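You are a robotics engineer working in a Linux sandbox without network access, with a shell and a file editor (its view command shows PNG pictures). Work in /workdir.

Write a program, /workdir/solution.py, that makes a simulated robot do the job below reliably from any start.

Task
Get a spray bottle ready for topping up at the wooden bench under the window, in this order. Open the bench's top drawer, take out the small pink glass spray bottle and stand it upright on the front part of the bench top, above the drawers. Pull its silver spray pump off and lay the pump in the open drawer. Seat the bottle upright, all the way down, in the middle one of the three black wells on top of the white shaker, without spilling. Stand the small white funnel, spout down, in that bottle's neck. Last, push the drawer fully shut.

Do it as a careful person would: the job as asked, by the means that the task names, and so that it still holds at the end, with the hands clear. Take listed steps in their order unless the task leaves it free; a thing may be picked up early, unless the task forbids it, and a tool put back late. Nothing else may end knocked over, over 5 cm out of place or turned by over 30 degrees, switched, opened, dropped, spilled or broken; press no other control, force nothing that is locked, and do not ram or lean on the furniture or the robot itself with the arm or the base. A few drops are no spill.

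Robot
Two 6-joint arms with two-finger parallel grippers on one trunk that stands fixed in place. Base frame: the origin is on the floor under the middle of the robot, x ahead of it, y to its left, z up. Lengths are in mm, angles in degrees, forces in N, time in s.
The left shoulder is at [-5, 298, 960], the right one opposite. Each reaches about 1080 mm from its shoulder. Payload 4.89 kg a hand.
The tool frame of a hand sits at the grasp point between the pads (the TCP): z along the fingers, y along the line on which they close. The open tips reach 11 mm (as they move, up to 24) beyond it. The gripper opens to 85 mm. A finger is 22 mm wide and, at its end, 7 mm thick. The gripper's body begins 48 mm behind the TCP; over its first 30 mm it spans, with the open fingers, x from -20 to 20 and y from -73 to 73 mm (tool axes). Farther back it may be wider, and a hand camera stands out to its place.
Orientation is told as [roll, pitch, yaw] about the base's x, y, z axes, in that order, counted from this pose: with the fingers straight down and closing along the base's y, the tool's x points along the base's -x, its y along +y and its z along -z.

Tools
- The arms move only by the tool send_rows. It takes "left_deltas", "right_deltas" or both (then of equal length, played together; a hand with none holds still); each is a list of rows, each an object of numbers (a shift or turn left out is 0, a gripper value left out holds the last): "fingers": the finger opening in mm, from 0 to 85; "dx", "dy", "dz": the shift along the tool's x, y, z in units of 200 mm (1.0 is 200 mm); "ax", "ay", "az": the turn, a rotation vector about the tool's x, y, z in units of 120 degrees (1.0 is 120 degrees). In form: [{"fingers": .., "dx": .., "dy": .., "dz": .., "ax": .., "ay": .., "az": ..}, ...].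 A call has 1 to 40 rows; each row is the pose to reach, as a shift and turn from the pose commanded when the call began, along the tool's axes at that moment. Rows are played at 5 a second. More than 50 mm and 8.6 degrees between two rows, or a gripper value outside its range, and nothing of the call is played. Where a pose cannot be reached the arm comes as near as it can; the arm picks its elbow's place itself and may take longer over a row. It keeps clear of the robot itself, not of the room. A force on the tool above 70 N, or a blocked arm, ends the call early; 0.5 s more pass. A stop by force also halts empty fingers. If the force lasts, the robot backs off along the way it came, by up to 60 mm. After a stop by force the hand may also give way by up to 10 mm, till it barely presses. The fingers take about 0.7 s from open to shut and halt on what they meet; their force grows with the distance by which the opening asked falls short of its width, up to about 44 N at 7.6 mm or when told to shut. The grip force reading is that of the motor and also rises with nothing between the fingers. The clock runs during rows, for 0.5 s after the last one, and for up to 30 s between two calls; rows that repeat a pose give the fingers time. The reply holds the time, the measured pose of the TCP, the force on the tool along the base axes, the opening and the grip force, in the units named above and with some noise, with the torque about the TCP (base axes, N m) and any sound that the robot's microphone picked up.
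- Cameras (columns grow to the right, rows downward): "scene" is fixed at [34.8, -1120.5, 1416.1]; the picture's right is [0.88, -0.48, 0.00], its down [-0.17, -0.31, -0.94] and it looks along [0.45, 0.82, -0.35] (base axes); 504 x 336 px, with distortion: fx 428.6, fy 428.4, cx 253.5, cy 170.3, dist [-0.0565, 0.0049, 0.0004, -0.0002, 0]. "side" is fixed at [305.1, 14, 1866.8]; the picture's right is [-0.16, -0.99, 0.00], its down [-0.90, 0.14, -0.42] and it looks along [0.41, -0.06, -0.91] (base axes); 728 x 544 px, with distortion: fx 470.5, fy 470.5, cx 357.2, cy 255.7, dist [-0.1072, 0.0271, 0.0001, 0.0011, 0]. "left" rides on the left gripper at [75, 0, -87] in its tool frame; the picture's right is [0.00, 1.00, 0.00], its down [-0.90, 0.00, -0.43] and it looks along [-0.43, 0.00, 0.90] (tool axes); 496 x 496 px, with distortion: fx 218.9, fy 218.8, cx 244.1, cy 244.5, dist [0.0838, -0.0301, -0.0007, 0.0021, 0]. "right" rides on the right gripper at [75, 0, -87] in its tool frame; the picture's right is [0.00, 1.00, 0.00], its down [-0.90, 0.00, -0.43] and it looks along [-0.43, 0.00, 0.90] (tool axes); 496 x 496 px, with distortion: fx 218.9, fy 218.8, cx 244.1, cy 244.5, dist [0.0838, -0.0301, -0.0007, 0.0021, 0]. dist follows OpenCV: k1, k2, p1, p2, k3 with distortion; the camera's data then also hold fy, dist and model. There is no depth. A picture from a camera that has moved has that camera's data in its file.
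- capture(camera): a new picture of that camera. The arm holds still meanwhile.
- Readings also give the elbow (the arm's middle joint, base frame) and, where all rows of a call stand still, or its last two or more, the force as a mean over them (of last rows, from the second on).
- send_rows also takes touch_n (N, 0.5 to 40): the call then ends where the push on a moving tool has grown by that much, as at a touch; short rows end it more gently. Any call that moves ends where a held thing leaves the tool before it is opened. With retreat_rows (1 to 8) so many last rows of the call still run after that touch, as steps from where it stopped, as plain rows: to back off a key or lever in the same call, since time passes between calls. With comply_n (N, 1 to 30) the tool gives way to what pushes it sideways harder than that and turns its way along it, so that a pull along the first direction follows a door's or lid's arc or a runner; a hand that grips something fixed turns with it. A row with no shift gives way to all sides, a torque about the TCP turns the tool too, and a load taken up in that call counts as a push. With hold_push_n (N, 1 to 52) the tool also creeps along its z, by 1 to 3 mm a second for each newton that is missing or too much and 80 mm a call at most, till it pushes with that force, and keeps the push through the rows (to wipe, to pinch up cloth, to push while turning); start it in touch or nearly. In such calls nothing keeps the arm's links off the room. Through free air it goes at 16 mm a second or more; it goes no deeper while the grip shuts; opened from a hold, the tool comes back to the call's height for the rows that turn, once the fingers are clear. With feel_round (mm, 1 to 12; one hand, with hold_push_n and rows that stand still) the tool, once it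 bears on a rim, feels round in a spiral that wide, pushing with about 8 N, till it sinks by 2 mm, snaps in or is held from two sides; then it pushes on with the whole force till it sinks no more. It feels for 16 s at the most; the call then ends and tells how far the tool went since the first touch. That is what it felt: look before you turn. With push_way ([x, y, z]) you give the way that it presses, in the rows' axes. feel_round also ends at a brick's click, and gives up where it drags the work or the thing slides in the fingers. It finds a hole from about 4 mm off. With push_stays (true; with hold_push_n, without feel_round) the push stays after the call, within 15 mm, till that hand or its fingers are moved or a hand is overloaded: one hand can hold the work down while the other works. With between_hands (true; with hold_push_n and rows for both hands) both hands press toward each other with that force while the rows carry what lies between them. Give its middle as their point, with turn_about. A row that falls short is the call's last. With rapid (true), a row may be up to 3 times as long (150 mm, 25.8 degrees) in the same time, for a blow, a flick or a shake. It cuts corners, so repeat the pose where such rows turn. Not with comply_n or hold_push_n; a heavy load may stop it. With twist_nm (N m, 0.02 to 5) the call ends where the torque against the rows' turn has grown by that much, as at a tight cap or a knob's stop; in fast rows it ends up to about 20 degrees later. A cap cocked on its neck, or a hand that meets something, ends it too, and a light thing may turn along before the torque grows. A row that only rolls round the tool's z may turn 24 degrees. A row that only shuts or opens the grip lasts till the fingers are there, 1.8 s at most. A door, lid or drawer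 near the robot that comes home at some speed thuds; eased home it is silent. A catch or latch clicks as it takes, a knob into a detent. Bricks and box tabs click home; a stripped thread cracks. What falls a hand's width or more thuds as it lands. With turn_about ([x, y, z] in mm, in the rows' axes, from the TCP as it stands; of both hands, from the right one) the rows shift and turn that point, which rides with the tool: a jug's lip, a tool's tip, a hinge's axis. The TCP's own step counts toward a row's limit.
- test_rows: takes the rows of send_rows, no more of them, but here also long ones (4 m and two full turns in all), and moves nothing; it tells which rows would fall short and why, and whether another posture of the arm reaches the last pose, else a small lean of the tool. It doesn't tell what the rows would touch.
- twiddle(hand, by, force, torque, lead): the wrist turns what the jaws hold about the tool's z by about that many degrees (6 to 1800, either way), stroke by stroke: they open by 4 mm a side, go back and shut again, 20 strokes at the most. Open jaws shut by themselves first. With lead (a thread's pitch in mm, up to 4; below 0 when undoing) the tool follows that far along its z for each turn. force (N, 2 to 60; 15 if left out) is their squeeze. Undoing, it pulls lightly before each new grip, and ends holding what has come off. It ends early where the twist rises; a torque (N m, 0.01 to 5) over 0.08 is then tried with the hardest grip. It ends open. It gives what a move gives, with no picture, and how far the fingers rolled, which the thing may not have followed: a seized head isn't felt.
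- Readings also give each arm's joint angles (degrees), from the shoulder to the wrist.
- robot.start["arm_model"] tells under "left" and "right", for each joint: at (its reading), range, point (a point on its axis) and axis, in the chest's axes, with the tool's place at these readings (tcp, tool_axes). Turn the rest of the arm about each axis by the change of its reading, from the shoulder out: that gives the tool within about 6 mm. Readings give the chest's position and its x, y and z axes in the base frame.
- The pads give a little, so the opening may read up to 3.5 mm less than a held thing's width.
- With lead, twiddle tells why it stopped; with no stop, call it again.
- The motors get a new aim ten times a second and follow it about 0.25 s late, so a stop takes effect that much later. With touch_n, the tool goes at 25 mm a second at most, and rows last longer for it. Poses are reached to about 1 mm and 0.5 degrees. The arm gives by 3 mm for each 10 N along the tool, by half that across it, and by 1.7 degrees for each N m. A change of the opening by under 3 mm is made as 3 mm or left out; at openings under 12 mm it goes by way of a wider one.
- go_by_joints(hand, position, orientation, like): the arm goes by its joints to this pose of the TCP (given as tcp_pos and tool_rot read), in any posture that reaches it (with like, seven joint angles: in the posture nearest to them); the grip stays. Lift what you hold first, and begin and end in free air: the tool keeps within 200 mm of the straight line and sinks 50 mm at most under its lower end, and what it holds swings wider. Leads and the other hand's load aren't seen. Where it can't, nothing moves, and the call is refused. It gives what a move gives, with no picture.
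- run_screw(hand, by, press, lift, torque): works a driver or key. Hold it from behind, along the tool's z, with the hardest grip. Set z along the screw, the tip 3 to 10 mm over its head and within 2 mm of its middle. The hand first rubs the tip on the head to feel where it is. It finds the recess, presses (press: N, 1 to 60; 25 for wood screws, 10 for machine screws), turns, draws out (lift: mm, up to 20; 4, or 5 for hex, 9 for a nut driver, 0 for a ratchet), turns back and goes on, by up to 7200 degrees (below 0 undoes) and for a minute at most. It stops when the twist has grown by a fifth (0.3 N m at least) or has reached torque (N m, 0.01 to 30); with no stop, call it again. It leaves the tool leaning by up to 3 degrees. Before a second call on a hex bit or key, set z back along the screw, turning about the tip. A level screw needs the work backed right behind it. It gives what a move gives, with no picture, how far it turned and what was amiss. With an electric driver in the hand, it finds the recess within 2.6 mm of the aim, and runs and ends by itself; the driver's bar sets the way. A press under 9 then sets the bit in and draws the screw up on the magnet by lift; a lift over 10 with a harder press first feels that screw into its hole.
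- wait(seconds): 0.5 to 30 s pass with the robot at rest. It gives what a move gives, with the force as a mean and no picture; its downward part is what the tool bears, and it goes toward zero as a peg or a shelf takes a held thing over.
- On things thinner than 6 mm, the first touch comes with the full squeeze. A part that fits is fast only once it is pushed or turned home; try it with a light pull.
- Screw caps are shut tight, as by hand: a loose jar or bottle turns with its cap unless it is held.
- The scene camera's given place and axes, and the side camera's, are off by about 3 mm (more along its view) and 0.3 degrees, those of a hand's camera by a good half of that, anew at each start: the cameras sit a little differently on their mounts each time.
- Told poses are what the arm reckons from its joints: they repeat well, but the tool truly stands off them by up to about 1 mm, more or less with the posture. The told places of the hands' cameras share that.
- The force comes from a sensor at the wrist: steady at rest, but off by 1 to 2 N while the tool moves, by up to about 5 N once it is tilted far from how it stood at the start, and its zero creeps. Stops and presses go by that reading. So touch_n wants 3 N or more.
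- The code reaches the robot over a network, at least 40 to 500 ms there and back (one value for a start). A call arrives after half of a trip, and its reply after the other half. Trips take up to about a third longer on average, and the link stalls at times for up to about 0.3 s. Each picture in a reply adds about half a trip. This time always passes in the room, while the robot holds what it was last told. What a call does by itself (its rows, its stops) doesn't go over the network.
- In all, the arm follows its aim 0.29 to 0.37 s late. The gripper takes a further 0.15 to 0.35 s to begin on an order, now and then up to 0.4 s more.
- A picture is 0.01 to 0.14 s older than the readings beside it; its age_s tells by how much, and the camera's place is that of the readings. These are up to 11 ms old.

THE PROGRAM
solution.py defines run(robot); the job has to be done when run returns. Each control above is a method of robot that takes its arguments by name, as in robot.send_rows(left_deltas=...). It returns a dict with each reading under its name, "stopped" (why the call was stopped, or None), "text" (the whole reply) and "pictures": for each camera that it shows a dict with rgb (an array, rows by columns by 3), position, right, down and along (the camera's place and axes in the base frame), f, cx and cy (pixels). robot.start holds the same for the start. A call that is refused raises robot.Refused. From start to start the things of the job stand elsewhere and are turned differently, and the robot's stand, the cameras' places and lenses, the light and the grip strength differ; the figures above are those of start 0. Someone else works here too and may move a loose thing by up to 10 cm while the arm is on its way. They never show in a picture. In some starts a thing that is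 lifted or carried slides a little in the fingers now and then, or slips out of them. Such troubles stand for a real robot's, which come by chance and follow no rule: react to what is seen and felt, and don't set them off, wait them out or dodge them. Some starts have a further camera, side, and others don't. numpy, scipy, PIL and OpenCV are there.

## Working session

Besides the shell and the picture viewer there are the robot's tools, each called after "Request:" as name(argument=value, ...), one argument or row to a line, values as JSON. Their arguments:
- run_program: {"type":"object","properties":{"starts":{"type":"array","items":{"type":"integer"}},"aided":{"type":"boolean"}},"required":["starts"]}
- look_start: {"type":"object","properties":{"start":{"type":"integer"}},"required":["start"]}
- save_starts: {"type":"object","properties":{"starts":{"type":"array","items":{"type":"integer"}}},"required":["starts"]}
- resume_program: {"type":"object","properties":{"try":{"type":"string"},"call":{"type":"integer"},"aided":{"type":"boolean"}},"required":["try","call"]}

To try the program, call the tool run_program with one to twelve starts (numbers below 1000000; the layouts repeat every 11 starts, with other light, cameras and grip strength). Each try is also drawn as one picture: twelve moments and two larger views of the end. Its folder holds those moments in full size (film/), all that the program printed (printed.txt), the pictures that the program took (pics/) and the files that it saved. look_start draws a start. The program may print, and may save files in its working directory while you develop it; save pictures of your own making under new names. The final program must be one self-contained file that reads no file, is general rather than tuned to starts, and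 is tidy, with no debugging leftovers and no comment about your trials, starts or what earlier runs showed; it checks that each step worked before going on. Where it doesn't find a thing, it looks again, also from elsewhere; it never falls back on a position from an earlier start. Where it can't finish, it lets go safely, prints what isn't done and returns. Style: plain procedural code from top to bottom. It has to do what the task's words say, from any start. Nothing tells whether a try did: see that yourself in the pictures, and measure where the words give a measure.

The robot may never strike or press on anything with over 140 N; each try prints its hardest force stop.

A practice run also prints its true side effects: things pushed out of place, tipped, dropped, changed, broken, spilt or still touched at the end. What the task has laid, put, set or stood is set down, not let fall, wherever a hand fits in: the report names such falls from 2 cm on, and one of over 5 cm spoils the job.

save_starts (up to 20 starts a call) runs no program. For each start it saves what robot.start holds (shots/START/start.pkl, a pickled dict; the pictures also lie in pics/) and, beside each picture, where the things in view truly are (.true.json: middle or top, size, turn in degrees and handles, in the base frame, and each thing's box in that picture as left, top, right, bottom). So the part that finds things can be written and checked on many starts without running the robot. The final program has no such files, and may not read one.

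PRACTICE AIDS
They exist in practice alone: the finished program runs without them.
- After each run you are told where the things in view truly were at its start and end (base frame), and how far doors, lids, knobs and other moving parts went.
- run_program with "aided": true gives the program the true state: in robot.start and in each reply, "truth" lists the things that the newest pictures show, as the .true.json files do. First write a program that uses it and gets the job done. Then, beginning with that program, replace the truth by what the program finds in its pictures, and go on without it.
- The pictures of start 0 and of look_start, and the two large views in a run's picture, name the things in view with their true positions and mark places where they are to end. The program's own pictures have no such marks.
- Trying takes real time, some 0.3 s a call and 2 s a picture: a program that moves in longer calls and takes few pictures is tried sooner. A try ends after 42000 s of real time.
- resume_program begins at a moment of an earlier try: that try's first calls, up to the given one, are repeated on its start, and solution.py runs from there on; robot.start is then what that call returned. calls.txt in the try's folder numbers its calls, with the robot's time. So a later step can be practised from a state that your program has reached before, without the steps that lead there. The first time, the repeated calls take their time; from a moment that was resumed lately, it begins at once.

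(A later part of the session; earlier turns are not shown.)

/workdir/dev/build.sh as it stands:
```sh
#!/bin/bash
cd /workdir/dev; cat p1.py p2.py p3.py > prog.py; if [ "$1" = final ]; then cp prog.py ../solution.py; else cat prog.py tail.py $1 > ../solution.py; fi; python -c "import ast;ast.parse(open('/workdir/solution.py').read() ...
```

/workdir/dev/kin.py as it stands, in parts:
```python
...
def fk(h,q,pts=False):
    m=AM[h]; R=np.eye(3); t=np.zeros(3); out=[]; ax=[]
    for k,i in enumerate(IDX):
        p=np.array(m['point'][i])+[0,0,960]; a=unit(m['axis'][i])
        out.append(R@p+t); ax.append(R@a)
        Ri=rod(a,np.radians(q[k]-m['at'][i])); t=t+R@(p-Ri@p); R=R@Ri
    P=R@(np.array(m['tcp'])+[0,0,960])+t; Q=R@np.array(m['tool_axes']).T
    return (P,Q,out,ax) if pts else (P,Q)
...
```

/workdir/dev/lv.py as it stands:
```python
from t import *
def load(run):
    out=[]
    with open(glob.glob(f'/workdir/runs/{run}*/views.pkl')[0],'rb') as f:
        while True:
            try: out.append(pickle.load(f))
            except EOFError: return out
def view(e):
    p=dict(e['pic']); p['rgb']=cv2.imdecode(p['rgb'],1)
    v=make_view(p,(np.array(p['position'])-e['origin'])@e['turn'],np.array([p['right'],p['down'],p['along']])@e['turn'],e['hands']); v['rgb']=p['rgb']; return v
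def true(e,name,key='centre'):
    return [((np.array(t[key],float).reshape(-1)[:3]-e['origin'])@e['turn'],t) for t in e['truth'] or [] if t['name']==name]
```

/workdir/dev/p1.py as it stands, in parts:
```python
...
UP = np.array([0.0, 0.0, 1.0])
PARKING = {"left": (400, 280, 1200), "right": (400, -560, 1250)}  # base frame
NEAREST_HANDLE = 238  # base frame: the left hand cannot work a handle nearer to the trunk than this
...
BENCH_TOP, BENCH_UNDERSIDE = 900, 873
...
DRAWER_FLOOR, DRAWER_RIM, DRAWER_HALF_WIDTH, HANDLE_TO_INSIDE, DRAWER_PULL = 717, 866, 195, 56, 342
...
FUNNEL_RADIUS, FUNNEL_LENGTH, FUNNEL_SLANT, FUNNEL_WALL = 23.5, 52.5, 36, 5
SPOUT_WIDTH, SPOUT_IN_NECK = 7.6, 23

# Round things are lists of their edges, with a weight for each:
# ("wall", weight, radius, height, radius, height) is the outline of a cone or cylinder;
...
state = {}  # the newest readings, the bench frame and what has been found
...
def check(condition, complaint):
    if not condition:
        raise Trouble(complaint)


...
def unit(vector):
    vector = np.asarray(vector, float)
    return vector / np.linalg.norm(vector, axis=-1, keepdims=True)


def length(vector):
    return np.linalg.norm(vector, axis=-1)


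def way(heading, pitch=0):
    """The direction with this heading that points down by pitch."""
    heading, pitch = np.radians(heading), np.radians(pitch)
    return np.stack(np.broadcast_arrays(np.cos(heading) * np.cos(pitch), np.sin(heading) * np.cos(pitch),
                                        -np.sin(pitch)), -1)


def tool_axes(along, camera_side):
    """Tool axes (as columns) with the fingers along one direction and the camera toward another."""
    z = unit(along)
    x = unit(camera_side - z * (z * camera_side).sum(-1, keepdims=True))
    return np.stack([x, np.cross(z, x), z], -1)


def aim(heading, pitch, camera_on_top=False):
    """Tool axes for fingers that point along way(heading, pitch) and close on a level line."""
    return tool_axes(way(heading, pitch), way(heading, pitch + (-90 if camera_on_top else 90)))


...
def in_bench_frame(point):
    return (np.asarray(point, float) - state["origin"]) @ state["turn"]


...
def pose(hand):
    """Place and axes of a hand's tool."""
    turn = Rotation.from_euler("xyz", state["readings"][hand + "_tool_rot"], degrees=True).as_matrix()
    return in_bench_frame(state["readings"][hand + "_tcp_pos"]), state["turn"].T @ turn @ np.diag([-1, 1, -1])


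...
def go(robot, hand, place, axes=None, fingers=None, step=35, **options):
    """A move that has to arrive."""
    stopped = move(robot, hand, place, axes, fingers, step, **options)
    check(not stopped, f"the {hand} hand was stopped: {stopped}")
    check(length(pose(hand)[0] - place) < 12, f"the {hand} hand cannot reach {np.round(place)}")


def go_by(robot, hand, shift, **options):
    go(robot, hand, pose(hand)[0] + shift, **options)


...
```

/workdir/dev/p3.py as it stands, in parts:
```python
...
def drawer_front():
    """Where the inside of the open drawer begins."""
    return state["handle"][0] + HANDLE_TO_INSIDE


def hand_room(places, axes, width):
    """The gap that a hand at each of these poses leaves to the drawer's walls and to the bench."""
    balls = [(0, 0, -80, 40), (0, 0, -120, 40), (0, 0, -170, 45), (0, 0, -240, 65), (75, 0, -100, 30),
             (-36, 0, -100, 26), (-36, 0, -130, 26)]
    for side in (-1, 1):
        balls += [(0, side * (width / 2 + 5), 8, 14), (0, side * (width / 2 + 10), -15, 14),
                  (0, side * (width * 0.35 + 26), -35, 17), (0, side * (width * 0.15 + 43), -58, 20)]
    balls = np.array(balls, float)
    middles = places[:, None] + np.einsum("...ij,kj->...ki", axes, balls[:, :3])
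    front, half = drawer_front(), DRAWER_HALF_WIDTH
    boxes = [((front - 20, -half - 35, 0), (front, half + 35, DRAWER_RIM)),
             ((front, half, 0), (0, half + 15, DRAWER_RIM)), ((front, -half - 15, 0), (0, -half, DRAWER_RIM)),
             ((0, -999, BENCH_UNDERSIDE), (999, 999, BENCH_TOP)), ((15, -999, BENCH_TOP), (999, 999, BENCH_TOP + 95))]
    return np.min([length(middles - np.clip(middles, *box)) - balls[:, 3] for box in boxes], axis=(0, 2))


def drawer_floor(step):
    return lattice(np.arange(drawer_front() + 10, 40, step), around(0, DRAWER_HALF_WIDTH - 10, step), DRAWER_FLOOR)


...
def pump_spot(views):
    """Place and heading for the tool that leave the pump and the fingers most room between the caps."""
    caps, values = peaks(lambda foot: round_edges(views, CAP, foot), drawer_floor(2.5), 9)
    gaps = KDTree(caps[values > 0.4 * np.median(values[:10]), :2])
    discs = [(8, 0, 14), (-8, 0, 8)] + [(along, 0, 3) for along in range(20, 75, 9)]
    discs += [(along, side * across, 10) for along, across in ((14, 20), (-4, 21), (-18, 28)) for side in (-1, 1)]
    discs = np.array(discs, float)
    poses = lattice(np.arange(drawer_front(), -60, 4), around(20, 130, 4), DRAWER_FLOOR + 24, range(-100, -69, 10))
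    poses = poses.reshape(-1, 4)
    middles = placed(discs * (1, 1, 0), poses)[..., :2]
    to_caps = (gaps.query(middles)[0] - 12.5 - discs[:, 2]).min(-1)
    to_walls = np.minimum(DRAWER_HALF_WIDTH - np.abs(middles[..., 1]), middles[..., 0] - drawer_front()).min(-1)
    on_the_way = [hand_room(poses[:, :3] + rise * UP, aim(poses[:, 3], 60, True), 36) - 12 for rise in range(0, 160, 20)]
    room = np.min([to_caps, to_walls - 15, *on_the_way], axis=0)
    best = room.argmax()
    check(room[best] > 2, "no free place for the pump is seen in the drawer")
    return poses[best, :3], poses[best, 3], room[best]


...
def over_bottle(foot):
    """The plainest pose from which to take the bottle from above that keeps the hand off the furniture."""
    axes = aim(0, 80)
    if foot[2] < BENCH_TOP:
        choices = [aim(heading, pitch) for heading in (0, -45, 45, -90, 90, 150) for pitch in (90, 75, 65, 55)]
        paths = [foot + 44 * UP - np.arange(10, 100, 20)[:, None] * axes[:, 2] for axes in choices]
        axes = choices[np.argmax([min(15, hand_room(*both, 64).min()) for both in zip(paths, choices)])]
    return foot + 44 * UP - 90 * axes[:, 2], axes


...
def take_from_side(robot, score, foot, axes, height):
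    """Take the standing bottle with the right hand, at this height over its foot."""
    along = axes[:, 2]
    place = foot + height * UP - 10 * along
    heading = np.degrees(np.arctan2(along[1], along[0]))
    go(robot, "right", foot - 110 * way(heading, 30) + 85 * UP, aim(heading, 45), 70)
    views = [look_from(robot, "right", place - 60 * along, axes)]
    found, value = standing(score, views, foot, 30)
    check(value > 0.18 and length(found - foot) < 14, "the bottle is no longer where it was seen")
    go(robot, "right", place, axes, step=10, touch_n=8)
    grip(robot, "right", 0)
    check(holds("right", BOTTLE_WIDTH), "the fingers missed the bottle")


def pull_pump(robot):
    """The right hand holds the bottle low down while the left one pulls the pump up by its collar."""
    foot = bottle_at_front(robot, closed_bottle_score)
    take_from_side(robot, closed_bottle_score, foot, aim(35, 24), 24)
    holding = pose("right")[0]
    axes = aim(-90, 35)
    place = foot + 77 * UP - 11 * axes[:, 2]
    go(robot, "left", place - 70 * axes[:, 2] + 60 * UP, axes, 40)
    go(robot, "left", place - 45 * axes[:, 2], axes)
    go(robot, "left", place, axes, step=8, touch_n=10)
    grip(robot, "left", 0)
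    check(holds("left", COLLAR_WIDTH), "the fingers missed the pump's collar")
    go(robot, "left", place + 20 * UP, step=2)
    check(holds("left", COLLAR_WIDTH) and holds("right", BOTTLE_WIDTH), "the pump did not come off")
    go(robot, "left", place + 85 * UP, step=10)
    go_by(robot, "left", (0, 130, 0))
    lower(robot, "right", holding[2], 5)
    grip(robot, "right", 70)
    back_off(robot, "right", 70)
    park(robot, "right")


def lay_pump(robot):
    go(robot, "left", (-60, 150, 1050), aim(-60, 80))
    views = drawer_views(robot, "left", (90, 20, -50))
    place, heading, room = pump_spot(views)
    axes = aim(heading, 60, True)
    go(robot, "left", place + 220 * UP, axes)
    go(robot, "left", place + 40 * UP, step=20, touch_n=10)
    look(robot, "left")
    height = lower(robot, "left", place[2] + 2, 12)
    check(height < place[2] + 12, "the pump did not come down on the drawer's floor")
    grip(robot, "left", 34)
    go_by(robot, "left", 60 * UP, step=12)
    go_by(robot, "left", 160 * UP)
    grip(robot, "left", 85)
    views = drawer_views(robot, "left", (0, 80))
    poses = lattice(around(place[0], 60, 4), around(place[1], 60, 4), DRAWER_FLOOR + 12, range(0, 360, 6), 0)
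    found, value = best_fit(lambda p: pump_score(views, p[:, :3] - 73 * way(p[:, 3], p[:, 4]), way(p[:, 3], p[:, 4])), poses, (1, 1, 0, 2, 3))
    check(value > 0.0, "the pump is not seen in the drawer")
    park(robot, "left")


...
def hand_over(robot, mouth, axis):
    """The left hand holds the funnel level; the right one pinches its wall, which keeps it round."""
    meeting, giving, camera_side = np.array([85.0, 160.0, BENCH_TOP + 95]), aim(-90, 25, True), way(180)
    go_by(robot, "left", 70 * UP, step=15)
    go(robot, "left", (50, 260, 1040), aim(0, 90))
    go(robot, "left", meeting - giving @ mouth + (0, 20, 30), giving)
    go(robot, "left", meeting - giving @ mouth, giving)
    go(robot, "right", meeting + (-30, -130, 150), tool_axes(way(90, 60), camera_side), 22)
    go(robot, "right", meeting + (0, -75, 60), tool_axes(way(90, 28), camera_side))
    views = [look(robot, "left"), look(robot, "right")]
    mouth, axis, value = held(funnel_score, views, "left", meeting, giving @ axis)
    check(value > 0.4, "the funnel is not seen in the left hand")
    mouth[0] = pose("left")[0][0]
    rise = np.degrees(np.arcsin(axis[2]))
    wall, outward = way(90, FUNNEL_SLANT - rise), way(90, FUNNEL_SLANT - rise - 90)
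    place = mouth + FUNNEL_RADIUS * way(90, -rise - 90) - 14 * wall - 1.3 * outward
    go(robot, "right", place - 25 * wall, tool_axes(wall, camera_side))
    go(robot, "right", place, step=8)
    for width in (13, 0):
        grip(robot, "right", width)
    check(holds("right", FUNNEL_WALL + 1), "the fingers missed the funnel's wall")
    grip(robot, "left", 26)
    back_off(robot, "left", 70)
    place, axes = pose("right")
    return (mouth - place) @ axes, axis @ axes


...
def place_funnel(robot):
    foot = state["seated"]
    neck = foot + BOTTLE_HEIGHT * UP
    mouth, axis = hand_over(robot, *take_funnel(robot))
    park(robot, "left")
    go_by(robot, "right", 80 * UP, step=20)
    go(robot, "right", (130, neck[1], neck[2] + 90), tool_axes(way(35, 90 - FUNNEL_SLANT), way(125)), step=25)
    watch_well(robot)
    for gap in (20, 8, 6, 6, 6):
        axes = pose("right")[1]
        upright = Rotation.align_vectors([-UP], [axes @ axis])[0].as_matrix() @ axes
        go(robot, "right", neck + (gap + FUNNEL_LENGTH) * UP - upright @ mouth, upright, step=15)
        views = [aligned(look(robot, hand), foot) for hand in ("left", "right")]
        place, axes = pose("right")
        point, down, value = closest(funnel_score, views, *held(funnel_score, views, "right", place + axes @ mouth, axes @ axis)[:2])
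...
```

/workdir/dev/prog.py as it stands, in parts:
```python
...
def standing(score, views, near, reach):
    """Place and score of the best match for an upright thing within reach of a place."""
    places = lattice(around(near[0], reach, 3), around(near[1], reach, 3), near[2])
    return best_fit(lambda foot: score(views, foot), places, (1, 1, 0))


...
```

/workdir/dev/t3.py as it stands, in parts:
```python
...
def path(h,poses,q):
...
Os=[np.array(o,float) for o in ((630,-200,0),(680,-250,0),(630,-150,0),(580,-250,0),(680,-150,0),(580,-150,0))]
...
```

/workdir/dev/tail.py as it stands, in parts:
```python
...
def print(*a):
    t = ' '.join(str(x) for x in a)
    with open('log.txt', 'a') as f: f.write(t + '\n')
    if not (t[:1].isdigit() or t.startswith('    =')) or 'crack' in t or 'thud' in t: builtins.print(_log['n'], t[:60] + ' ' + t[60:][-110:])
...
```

View /workdir/dev/m.png

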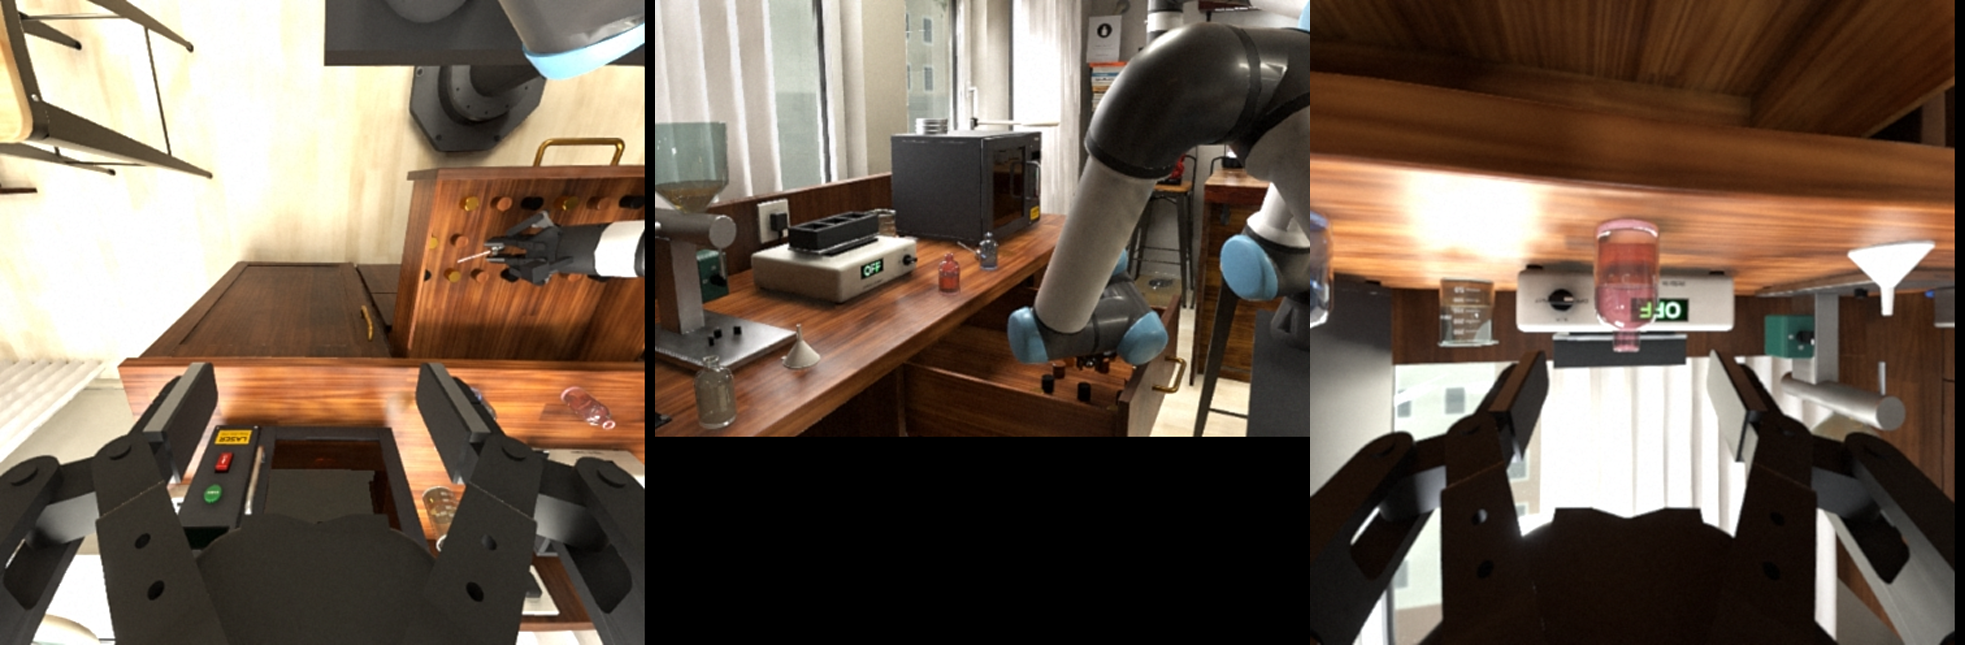

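```bash
cd /workdir/dev; python - <<'E'
s=open('p1.py').read()
s=s.replace('''PARKING = {''','''SHOULDERS = {"left": (-5, 298, 960), "right": (-5, -298, 960)}  # base frame
PARKING = {''')
open('p1.py','w').write(s)
s=open('p3.py').read()
a,b=s.index('def hand_room'),s.index('def drawer_floor')
s=s[:a]+'''def hand_balls(hand, places, axes, width):
    """Middles and radii of balls that cover a gripper, its camera and the arm's wrist, at each pose."""
    balls = [(0, 0, -80, 40), (0, 0, -120, 40), (0, 0, -170, 42), (0, 0, -242, 55), (75, 0, -100, 30),
             (-36, 0, -100, 26), (-36, 0, -130, 26)]
    for side in (-1, 1):
        balls += [(0, side * (width / 2 + 5), 8, 14), (0, side * (width / 2 + 10), -15, 14),
                  (0, side * (width * 0.35 + 26), -35, 17), (0, side * (width * 0.15 + 43), -58, 20)]
    balls = np.array(balls, float)
    middles = places[:, None] + np.einsum("...ij,kj->...ki", axes, balls[:, :3])
    wrist = middles[:, 3]
    leftward = unit(np.cross(UP, wrist - in_bench_frame(SHOULDERS[hand])))
    backward = unit(np.cross(leftward, axes[..., 2]))
    outward = leftward * np.sign(SHOULDERS[hand][1])
    joints = [wrist + back * backward + out * outward for back, out in ((80, 0), (145, 0), (100, 90), (100, 165))]
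    return np.concatenate([middles, np.stack(joints, 1)], 1), np.r_[balls[:, 3], [46] * 4]


def hand_room(hand, places, axes, width):
    """The gap that a hand at each of these poses leaves to the drawer's walls, the bench and its things."""
    middles, radii = hand_balls(hand, places, axes, width)
    front, half = drawer_front(), DRAWER_HALF_WIDTH
    boxes = [((front - 22, -half - 35, 0), (front, half + 35, DRAWER_RIM)),
             ((front, half, 0), (0, half + 15, DRAWER_RIM)), ((front, -half - 15, 0), (0, -half, DRAWER_RIM)),
             ((0, -999, BENCH_UNDERSIDE), (999, 999, BENCH_TOP)), ((15, -999, BENCH_TOP), (999, 999, BENCH_TOP + 95))]
    return np.min([length(middles - np.clip(middles, *box)) - radii for box in boxes], axis=(0, 2))


'''+s[b:]
s=s.replace("DRAWER_FLOOR + 24, range(-100, -69, 10))","DRAWER_FLOOR + 24, range(-120, -69, 10))")
s=s.replace('''hand_room(poses[:, :3] + rise * UP, aim(poses[:, 3], 60, True), 36) - 12 for rise in range(0, 160, 20)]''','''hand_room("left", poses[:, :3] + rise * UP, axes, 36) - 8 for rise in range(0, 160, 25)]''')
s=s.replace('''    on_the_way = [''','''    axes = aim(poses[:, 3], PUMP_PITCH, True)
    on_the_way = [''')
s=s.replace("discs = [(8, 0, 14), (-8, 0, 8)] + [(along, 0, 3) for along in range(20, 75, 9)]","discs = [(5, 0, 14), (-11, 0, 8)] + [(along, 0, 3) for along in range(17, 72, 9)]")
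s=s.replace("((14, 20), (-4, 21), (-18, 28))","((10, 20), (-6, 21), (-14, 25))")
s=s.replace("hand_room(*both, 64)",'hand_room("right", *both, 64)')
s=s.replace('''    found, value = standing(score, views, foot, 30)
    check(value > 0.18 and length(found - foot) < 14, "the bottle is no longer where it was seen")
''','''    found, value = standing(score, views, foot, 6)
    check(value > 0.17, "the bottle is no longer where it was seen")
''')
s=s.replace('''    go_by(robot, "left", (0, 130, 0))
''','''    go(robot, "left", (-80, 150, place[2] + 80), step=25)
''')
s=s.replace('''    go(robot, "left", (-60, 150, 1050), aim(-60, 80))
''','''    go(robot, "left", (-90, 130, 1020), aim(-60, 80))
''')
s=s.replace("axes = aim(heading, 60, True)","axes = aim(heading, PUMP_PITCH, True)")
s=s.replace('''tool_axes(way(35, 90 - FUNNEL_SLANT), way(125))''','''tool_axes(way(10, 90 - FUNNEL_SLANT), way(-80))''')
s=s.replace('''    go_by(robot, "right", 80 * UP, step=20)
''','''    go_by(robot, "right", 60 * UP, step=20)
''')
s=s.replace('''    go(robot, "left", (50, 260, 1040), aim(0, 90))
''','''    go(robot, "left", (75, 260, 1030), aim(0, 90))
''')
open('p3.py','w').write(s)
s=open('p1.py').read()
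s=s.replace("SPOUT_WIDTH, SPOUT_IN_NECK = 7.6, 23\n","SPOUT_WIDTH, SPOUT_IN_NECK = 7.6, 23\nPUMP_PITCH = 70  # with the fingers at this pitch, the pump in them slants as it does when it lies\n")
open('p1.py','w').write(s)
E
./build.sh; python - <<'E'
from lv import *
import t3
for run,h in (('018_start5',-357),('018_start10',-359),('018_start6',-357),('018_start4',-358),('018_start8',-359),('015_start7',-343)):
    E=[e for e in load(run) if 'lay_pump' in e['who']][:3]; state.update(handle=np.array([h,0,798.]),origin=E[0]['origin'],turn=E[0]['turn']); t=time.time(); p,az,room=pump_spot([view(e) for e in E])
    O=state['origin']; r=t3.path('left',[(O+[-110,-50,980],aim(0,90)),(O+p+[0,0,220],aim(az,70,True)),(O+p,aim(az,70,True))],t3.qL)
    print(run,p,az,room,r[-1],'%.1f'%(time.time()-t))
    if run[-2:] in('t5','10'): print('   hit pose',hand_room('left',np.array([[-186,-53.5,765.] if run[-1]=='5' else [-176,-54,754.]]),aim(-70,60,True),24))
q=np.array(r[-1],float); o=t3.fk('left',q,True)[2]; print([np.round(x-O) for x in o[3:5]], hand_balls('left',p[None],aim(az,70,True),36)[0][0,-4:].round().tolist())
P=np.array([-100,0,770.]); a=aim(0,65); r=t3.path('right',[(O+P,a)],t3.qR); o=t3.fk('right',np.array(r[-1],float),True)[2]; print([np.round(x-O) for x in o[3:5]], hand_balls('right',P[None],a,36)[0][0,-4:].round().tolist())
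state['handle']=np.array([-358,0,798.])
for f in ((-190,-18),(-100,-18),(-70,-18),(-36,-18),(-20,0),(-100,150),(-250,0),(-250,-150),(-40,160)):
    p,a=over_bottle(np.r_[f,717.]); print(f,a[:,2],a[:,0],hand_room('right',np.r_[f,761.]-np.arange(10,100,20)[:,None]*a[:,2],a,64).min().round())
for O in t3.Os[1],t3.Os[3],t3.Os[4]:
    X=np.array([-1,0,0.]); Q=tool_axes(way(10,54),way(-80)); T=O+[290,90,1058+52+20]-23*way(10)-14*Q[:,2]
    print(t3.path('right',[(np.array([400,-560,1250.]),aim(0,90)),(O+[55,30,1145],tool_axes(way(90,60),X)),(O+[85,143,1025],tool_axes(way(90,29),X)),(O+[85,143,1085],tool_axes(way(90,29),X)),(O+[130,90,1148],Q),(T,Q),(T-[0,0,42],Q)],t3.qR)[-3:])
E
```

```text
018_start5 [-201.  -60.  741.] -120.0 16.74637083349024 [43, 48, 89, 141, 71, 103] 1.3
   hit pose [-4.26]
018_start10 [-195.  -44.  741.] -110.0 16.58977124623498 [45, 50, 85, 144, 72, 116] 1.3
   hit pose [-16.42]
018_start6 [-85. -32. 741.] -70.0 18.20678409479065 [41, 54, 80, 151, 80, 152] 1.2
018_start4 [-214.   28.  741.] -120.0 28.002954613277552 [41, 50, 83, 137, 70, 102] 1.3
018_start8 [-91. -36. 741.] -70.0 21.57021816485586 [38, 50, 89, 156, 80, 150] 1.3
015_start7 [-187.  -56.  741.] -120.0 16.596560050790067 [50, 54, 76, 137, 71, 111] 1.2
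[array([-113.,  173.,  958.]), array([-210.,   91.,  958.])] [[-196.0, 77.0, 958.0], [-237.0, 127.0, 950.0], [-139.0, 149.0, 956.0], [-81.0, 197.0, 956.0]]
[array([-276., -137.,  946.]), array([-289.,  -10.,  946.])] [[-274.0, -8.0, 956.0], [-333.0, -15.0, 928.0], [-282.0, -100.0, 947.0], [-274.0, -174.0, 947.0]]
(-190, -18) [ 0. -0. -1.] [-0.71  0.71 -0.  ] 29.0
(-100, -18) [ 0.  0. -1.] [-1. -0. -0.] 38.0
(-70, -18) [ 0.26  0.   -0.97] [-0.97 -0.   -0.26] 38.0
(-36, -18) [ 0.42  0.   -0.91] [-0.91 -0.   -0.42] 22.0
(-20, 0) [ 0.41 -0.41 -0.82] [-0.58  0.58 -0.57] 15.0
(-100, 150) [ 0.    0.42 -0.91] [-0.   -0.91 -0.42] 27.0
(-250, 0) [-0.22  0.13 -0.97] [ 0.84 -0.48 -0.26] 20.0
(-250, -150) [ 0.26  0.   -0.97] [-0.97 -0.   -0.26] -20.0
(-40, 160) [ 0.41  0.41 -0.82] [-0.58 -0.58 -0.57] -4.0
[[9, 24, 75, 135, 90, -91], [7, 43, 46, 125, 88, -92], [7, 43, 52, 131, 88, -92]]
[[11, 11, 92, 140, 91, -89], [8, 28, 71, 135, 89, -91], [8, 29, 75, 140, 89, -91]]
[[18, 30, 66, 132, 95, -84], [15, 51, 32, 119, 93, -86], [15, 50, 40, 125, 93, -86]]
```

```bash
cd /workdir/dev && cat build.sh && wc -l p1.py p2.py p3.py tail.py && cat p1.py
```

```text
#!/bin/bash
cd /workdir/dev; cat p1.py p2.py p3.py > prog.py; if [ "$1" = final ]; then cp prog.py ../solution.py; else cat prog.py tail.py $1 > ../solution.py; fi; python -c "import ast;ast.parse(open('/workdir/solution.py').read())"
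  199 p1.py
  289 p2.py
  500 p3.py
   55 tail.py
 1043 total
"""Gets the small pink spray bottle ready for topping up.

Things are found by matching their shapes in the pictures of the two hand cameras. Once the top
drawer's handle is found, all places are in the bench frame: its origin lies on the floor under the
bench's front edge, in line with the middle of the handle; x runs into the bench, y to the left and
z up. Lengths are in mm, angles in degrees, forces in N.
"""
import cv2
import numpy as np
from scipy.ndimage import maximum_filter
from scipy.spatial import KDTree
from scipy.spatial.transform import Rotation

UP = np.array([0.0, 0.0, 1.0])
SHOULDERS = {"left": (-5, 298, 960), "right": (-5, -298, 960)}  # base frame
PARKING = {"left": (400, 280, 1200), "right": (400, -560, 1250)}  # base frame
NEAREST_HANDLE = 238  # base frame: the left hand cannot work a handle nearer to the trunk than this

# Sizes of the furniture.
BENCH_TOP, BENCH_UNDERSIDE = 900, 873
HANDLE_HEIGHT, HANDLE_OVERHANG = 798, 21
DRAWER_FLOOR, DRAWER_RIM, DRAWER_HALF_WIDTH, HANDLE_TO_INSIDE, DRAWER_PULL = 717, 866, 195, 56, 342
RACK_TOP, WELL_FLOOR = 1020, 984
RACK_RIMS = [(36, -89, 89), (25, -25, 25), (25, -80, -35), (25, 35, 80)]  # half depth, from y, to y

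# Sizes of the things.
BOTTLE_WIDTH, BOTTLE_HEIGHT, COLLAR_WIDTH = 40, 74, 24
FUNNEL_RADIUS, FUNNEL_LENGTH, FUNNEL_SLANT, FUNNEL_WALL = 23.5, 52.5, 36, 5
SPOUT_WIDTH, SPOUT_IN_NECK = 7.6, 23
PUMP_PITCH = 70  # with the fingers at this pitch, the pump in them slants as it does when it lies

# Round things are lists of their edges, with a weight for each:
# ("wall", weight, radius, height, radius, height) is the outline of a cone or cylinder;
# ("ring" | "near" | "far", weight, radius, height, slope of its wall) is a circle or a half of it;
# a "rim" is a whole circle when it is seen from its open side, and else the near half.
HANDLE_BAR, HANDLE_LEG = [("wall", 1, 4.8, -50, 4.8, 50)], [("wall", 1, 4.8, 12, 4.8, 34)]
CAP = [("ring", 1, 12.5, 28, 0), ("wall", 0.7, 12.5, 0, 12.5, 28), ("near", 0.5, 12.5, 0, 0)]
BODY = [("wall", 0.6, 20, 2, 20, 50), ("near", 0.4, 20, 1, 0), ("far", 0.6, 20, 50, 0),
        ("wall", 0.6, 19, 54, 11, 62)]
MOUTH = [("ring", 4, 6.6, 74, 0), ("wall", 2, 7.5, 64, 7.5, 74)]
PUMP = [("ring", 2, 12, 77.5, 0), ("near", 1, 12, 69, 0), ("wall", 2, 12, 69, 12, 77.5),
        ("ring", 1, 5.75, 93.5, 0), ("wall", 2, 5.75, 82, 5.75, 93.5)]
TUBE = [("wall", 1, 1.5, 12, 1.5, 66)]
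FUNNEL = [("rim", 1, 24, 0.5, -0.72), ("wall", 1, 24, 1, 3.8, 29), ("wall", 2, 3.8, 29, 2.8, 52.5)]

state = {}  # the newest readings, the bench frame and what has been found


class Trouble(Exception):
    """A step did not go as it should."""


def check(condition, complaint):
    if not condition:
        raise Trouble(complaint)


# ---------------------------------------------------------------- geometry

def unit(vector):
    vector = np.asarray(vector, float)
    return vector / np.linalg.norm(vector, axis=-1, keepdims=True)


def length(vector):
    return np.linalg.norm(vector, axis=-1)


def way(heading, pitch=0):
    """The direction with this heading that points down by pitch."""
    heading, pitch = np.radians(heading), np.radians(pitch)
    return np.stack(np.broadcast_arrays(np.cos(heading) * np.cos(pitch), np.sin(heading) * np.cos(pitch),
                                        -np.sin(pitch)), -1)


def tool_axes(along, camera_side):
    """Tool axes (as columns) with the fingers along one direction and the camera toward another."""
    z = unit(along)
    x = unit(camera_side - z * (z * camera_side).sum(-1, keepdims=True))
    return np.stack([x, np.cross(z, x), z], -1)


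def aim(heading, pitch, camera_on_top=False):
    """Tool axes for fingers that point along way(heading, pitch) and close on a level line."""
    return tool_axes(way(heading, pitch), way(heading, pitch + (-90 if camera_on_top else 90)))


def around(middle, reach, step):
    """Values at even steps to both sides of a middle one."""
    return middle + step * np.arange(-(reach // step), reach // step + 1)


def in_bench_frame(point):
    return (np.asarray(point, float) - state["origin"]) @ state["turn"]


# ---------------------------------------------------------------- moving

def pose(hand):
    """Place and axes of a hand's tool."""
    turn = Rotation.from_euler("xyz", state["readings"][hand + "_tool_rot"], degrees=True).as_matrix()
    return in_bench_frame(state["readings"][hand + "_tcp_pos"]), state["turn"].T @ turn @ np.diag([-1, 1, -1])


def force(hand):
    return np.array(state["readings"][hand + "_wrist_force"]) @ state["turn"]


def opening(hand):
    return state["readings"][hand + "_gripper_width"]


def holds(hand, width):
    """Whether the fingers have halted on something of about this width."""
    return width - 4.5 < opening(hand) < width + 3


def send(robot, hand, rows, **options):
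    """Play rows on one hand; gives why they were stopped, if they were."""
    try:
        reply = robot.send_rows(**{hand + "_deltas": rows}, **options)
    except robot.Refused as refusal:
        raise Trouble(f"a move was refused: {refusal}")
    state["readings"].update(reply)
    return reply["stopped"]


def move(robot, hand, place, axes=None, fingers=None, step=35, **options):
    """Move in a straight line with a soft start and end; gives why it was stopped, if it was."""
    for _ in range(4):
        start, start_axes = pose(hand)
        shift = (np.asarray(place, float) - start) @ start_axes
        turn = Rotation.from_matrix(np.eye(3) if axes is None else start_axes.T @ axes).as_rotvec(degrees=True)
        count = int(np.ceil(max(1, length(shift) / step, length(turn) / 7)))
        pace = np.ones(count) if count < 3 else np.r_[0.4, np.ones(count - 1), 0.5, 0.15]
        rows = [dict(zip(("dx", "dy", "dz", "ax", "ay", "az"), (np.r_[shift / 200, turn / 120] * share).tolist()))
                for share in np.r_[np.cumsum(pace) / pace.sum(), 1]]
        if fingers is not None:
            rows = [dict(row, fingers=float(fingers)) for row in rows]
        stopped = send(robot, hand, rows[:40], **options)
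        if stopped or len(rows) <= 40:
            break
    return stopped


def go(robot, hand, place, axes=None, fingers=None, step=35, **options):
    """A move that has to arrive."""
    stopped = move(robot, hand, place, axes, fingers, step, **options)
    check(not stopped, f"the {hand} hand was stopped: {stopped}")
    check(length(pose(hand)[0] - place) < 12, f"the {hand} hand cannot reach {np.round(place)}")


def go_by(robot, hand, shift, **options):
    go(robot, hand, pose(hand)[0] + shift, **options)


def grip(robot, hand, width):
    send(robot, hand, [{"fingers": float(width)}] * 3)


def back_off(robot, hand, distance):
    place, axes = pose(hand)
    go(robot, hand, place - distance * axes[:, 2], step=15)


def lower(robot, hand, expected, limit=8):
    """Go down until the hand or its load rests on something; gives the height of the tool."""
    place = pose(hand)[0]
    for _ in range(5):
        height = pose(hand)[0][2]
        stopped = move(robot, hand, np.r_[place[:2], expected - limit], step=3, touch_n=4)
        check(opening(hand) > 2, f"the {hand} hand lost its load")
        now = pose(hand)[0][2]
        if not stopped or now < expected + 3 or height - now < 2:
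            break
    return now


def park(robot, hand):
    """Take an empty hand up and away from the bench."""
    (x, y, z), axes = pose(hand)
    if z < 1080 or x > 100:
        move(robot, hand, (min(x, 80), y, max(z, 1080)))
    go(robot, hand, in_bench_frame(PARKING[hand]), aim(0, 90), fingers=85)


def look(robot, hand):
    """A new view from a hand's camera."""
    picture = robot.capture(camera=hand)["pictures"][hand]
    axes = np.array([picture["right"], picture["down"], picture["along"]]) @ state["turn"]
    hands = [(*pose(side), opening(side)) for side in ("left", "right")]
    return make_view(picture, in_bench_frame(picture["position"]), axes, hands)


def look_from(robot, hand, place, axes, fingers=None):
    move(robot, hand, place, axes, fingers)
    return look(robot, hand)
```

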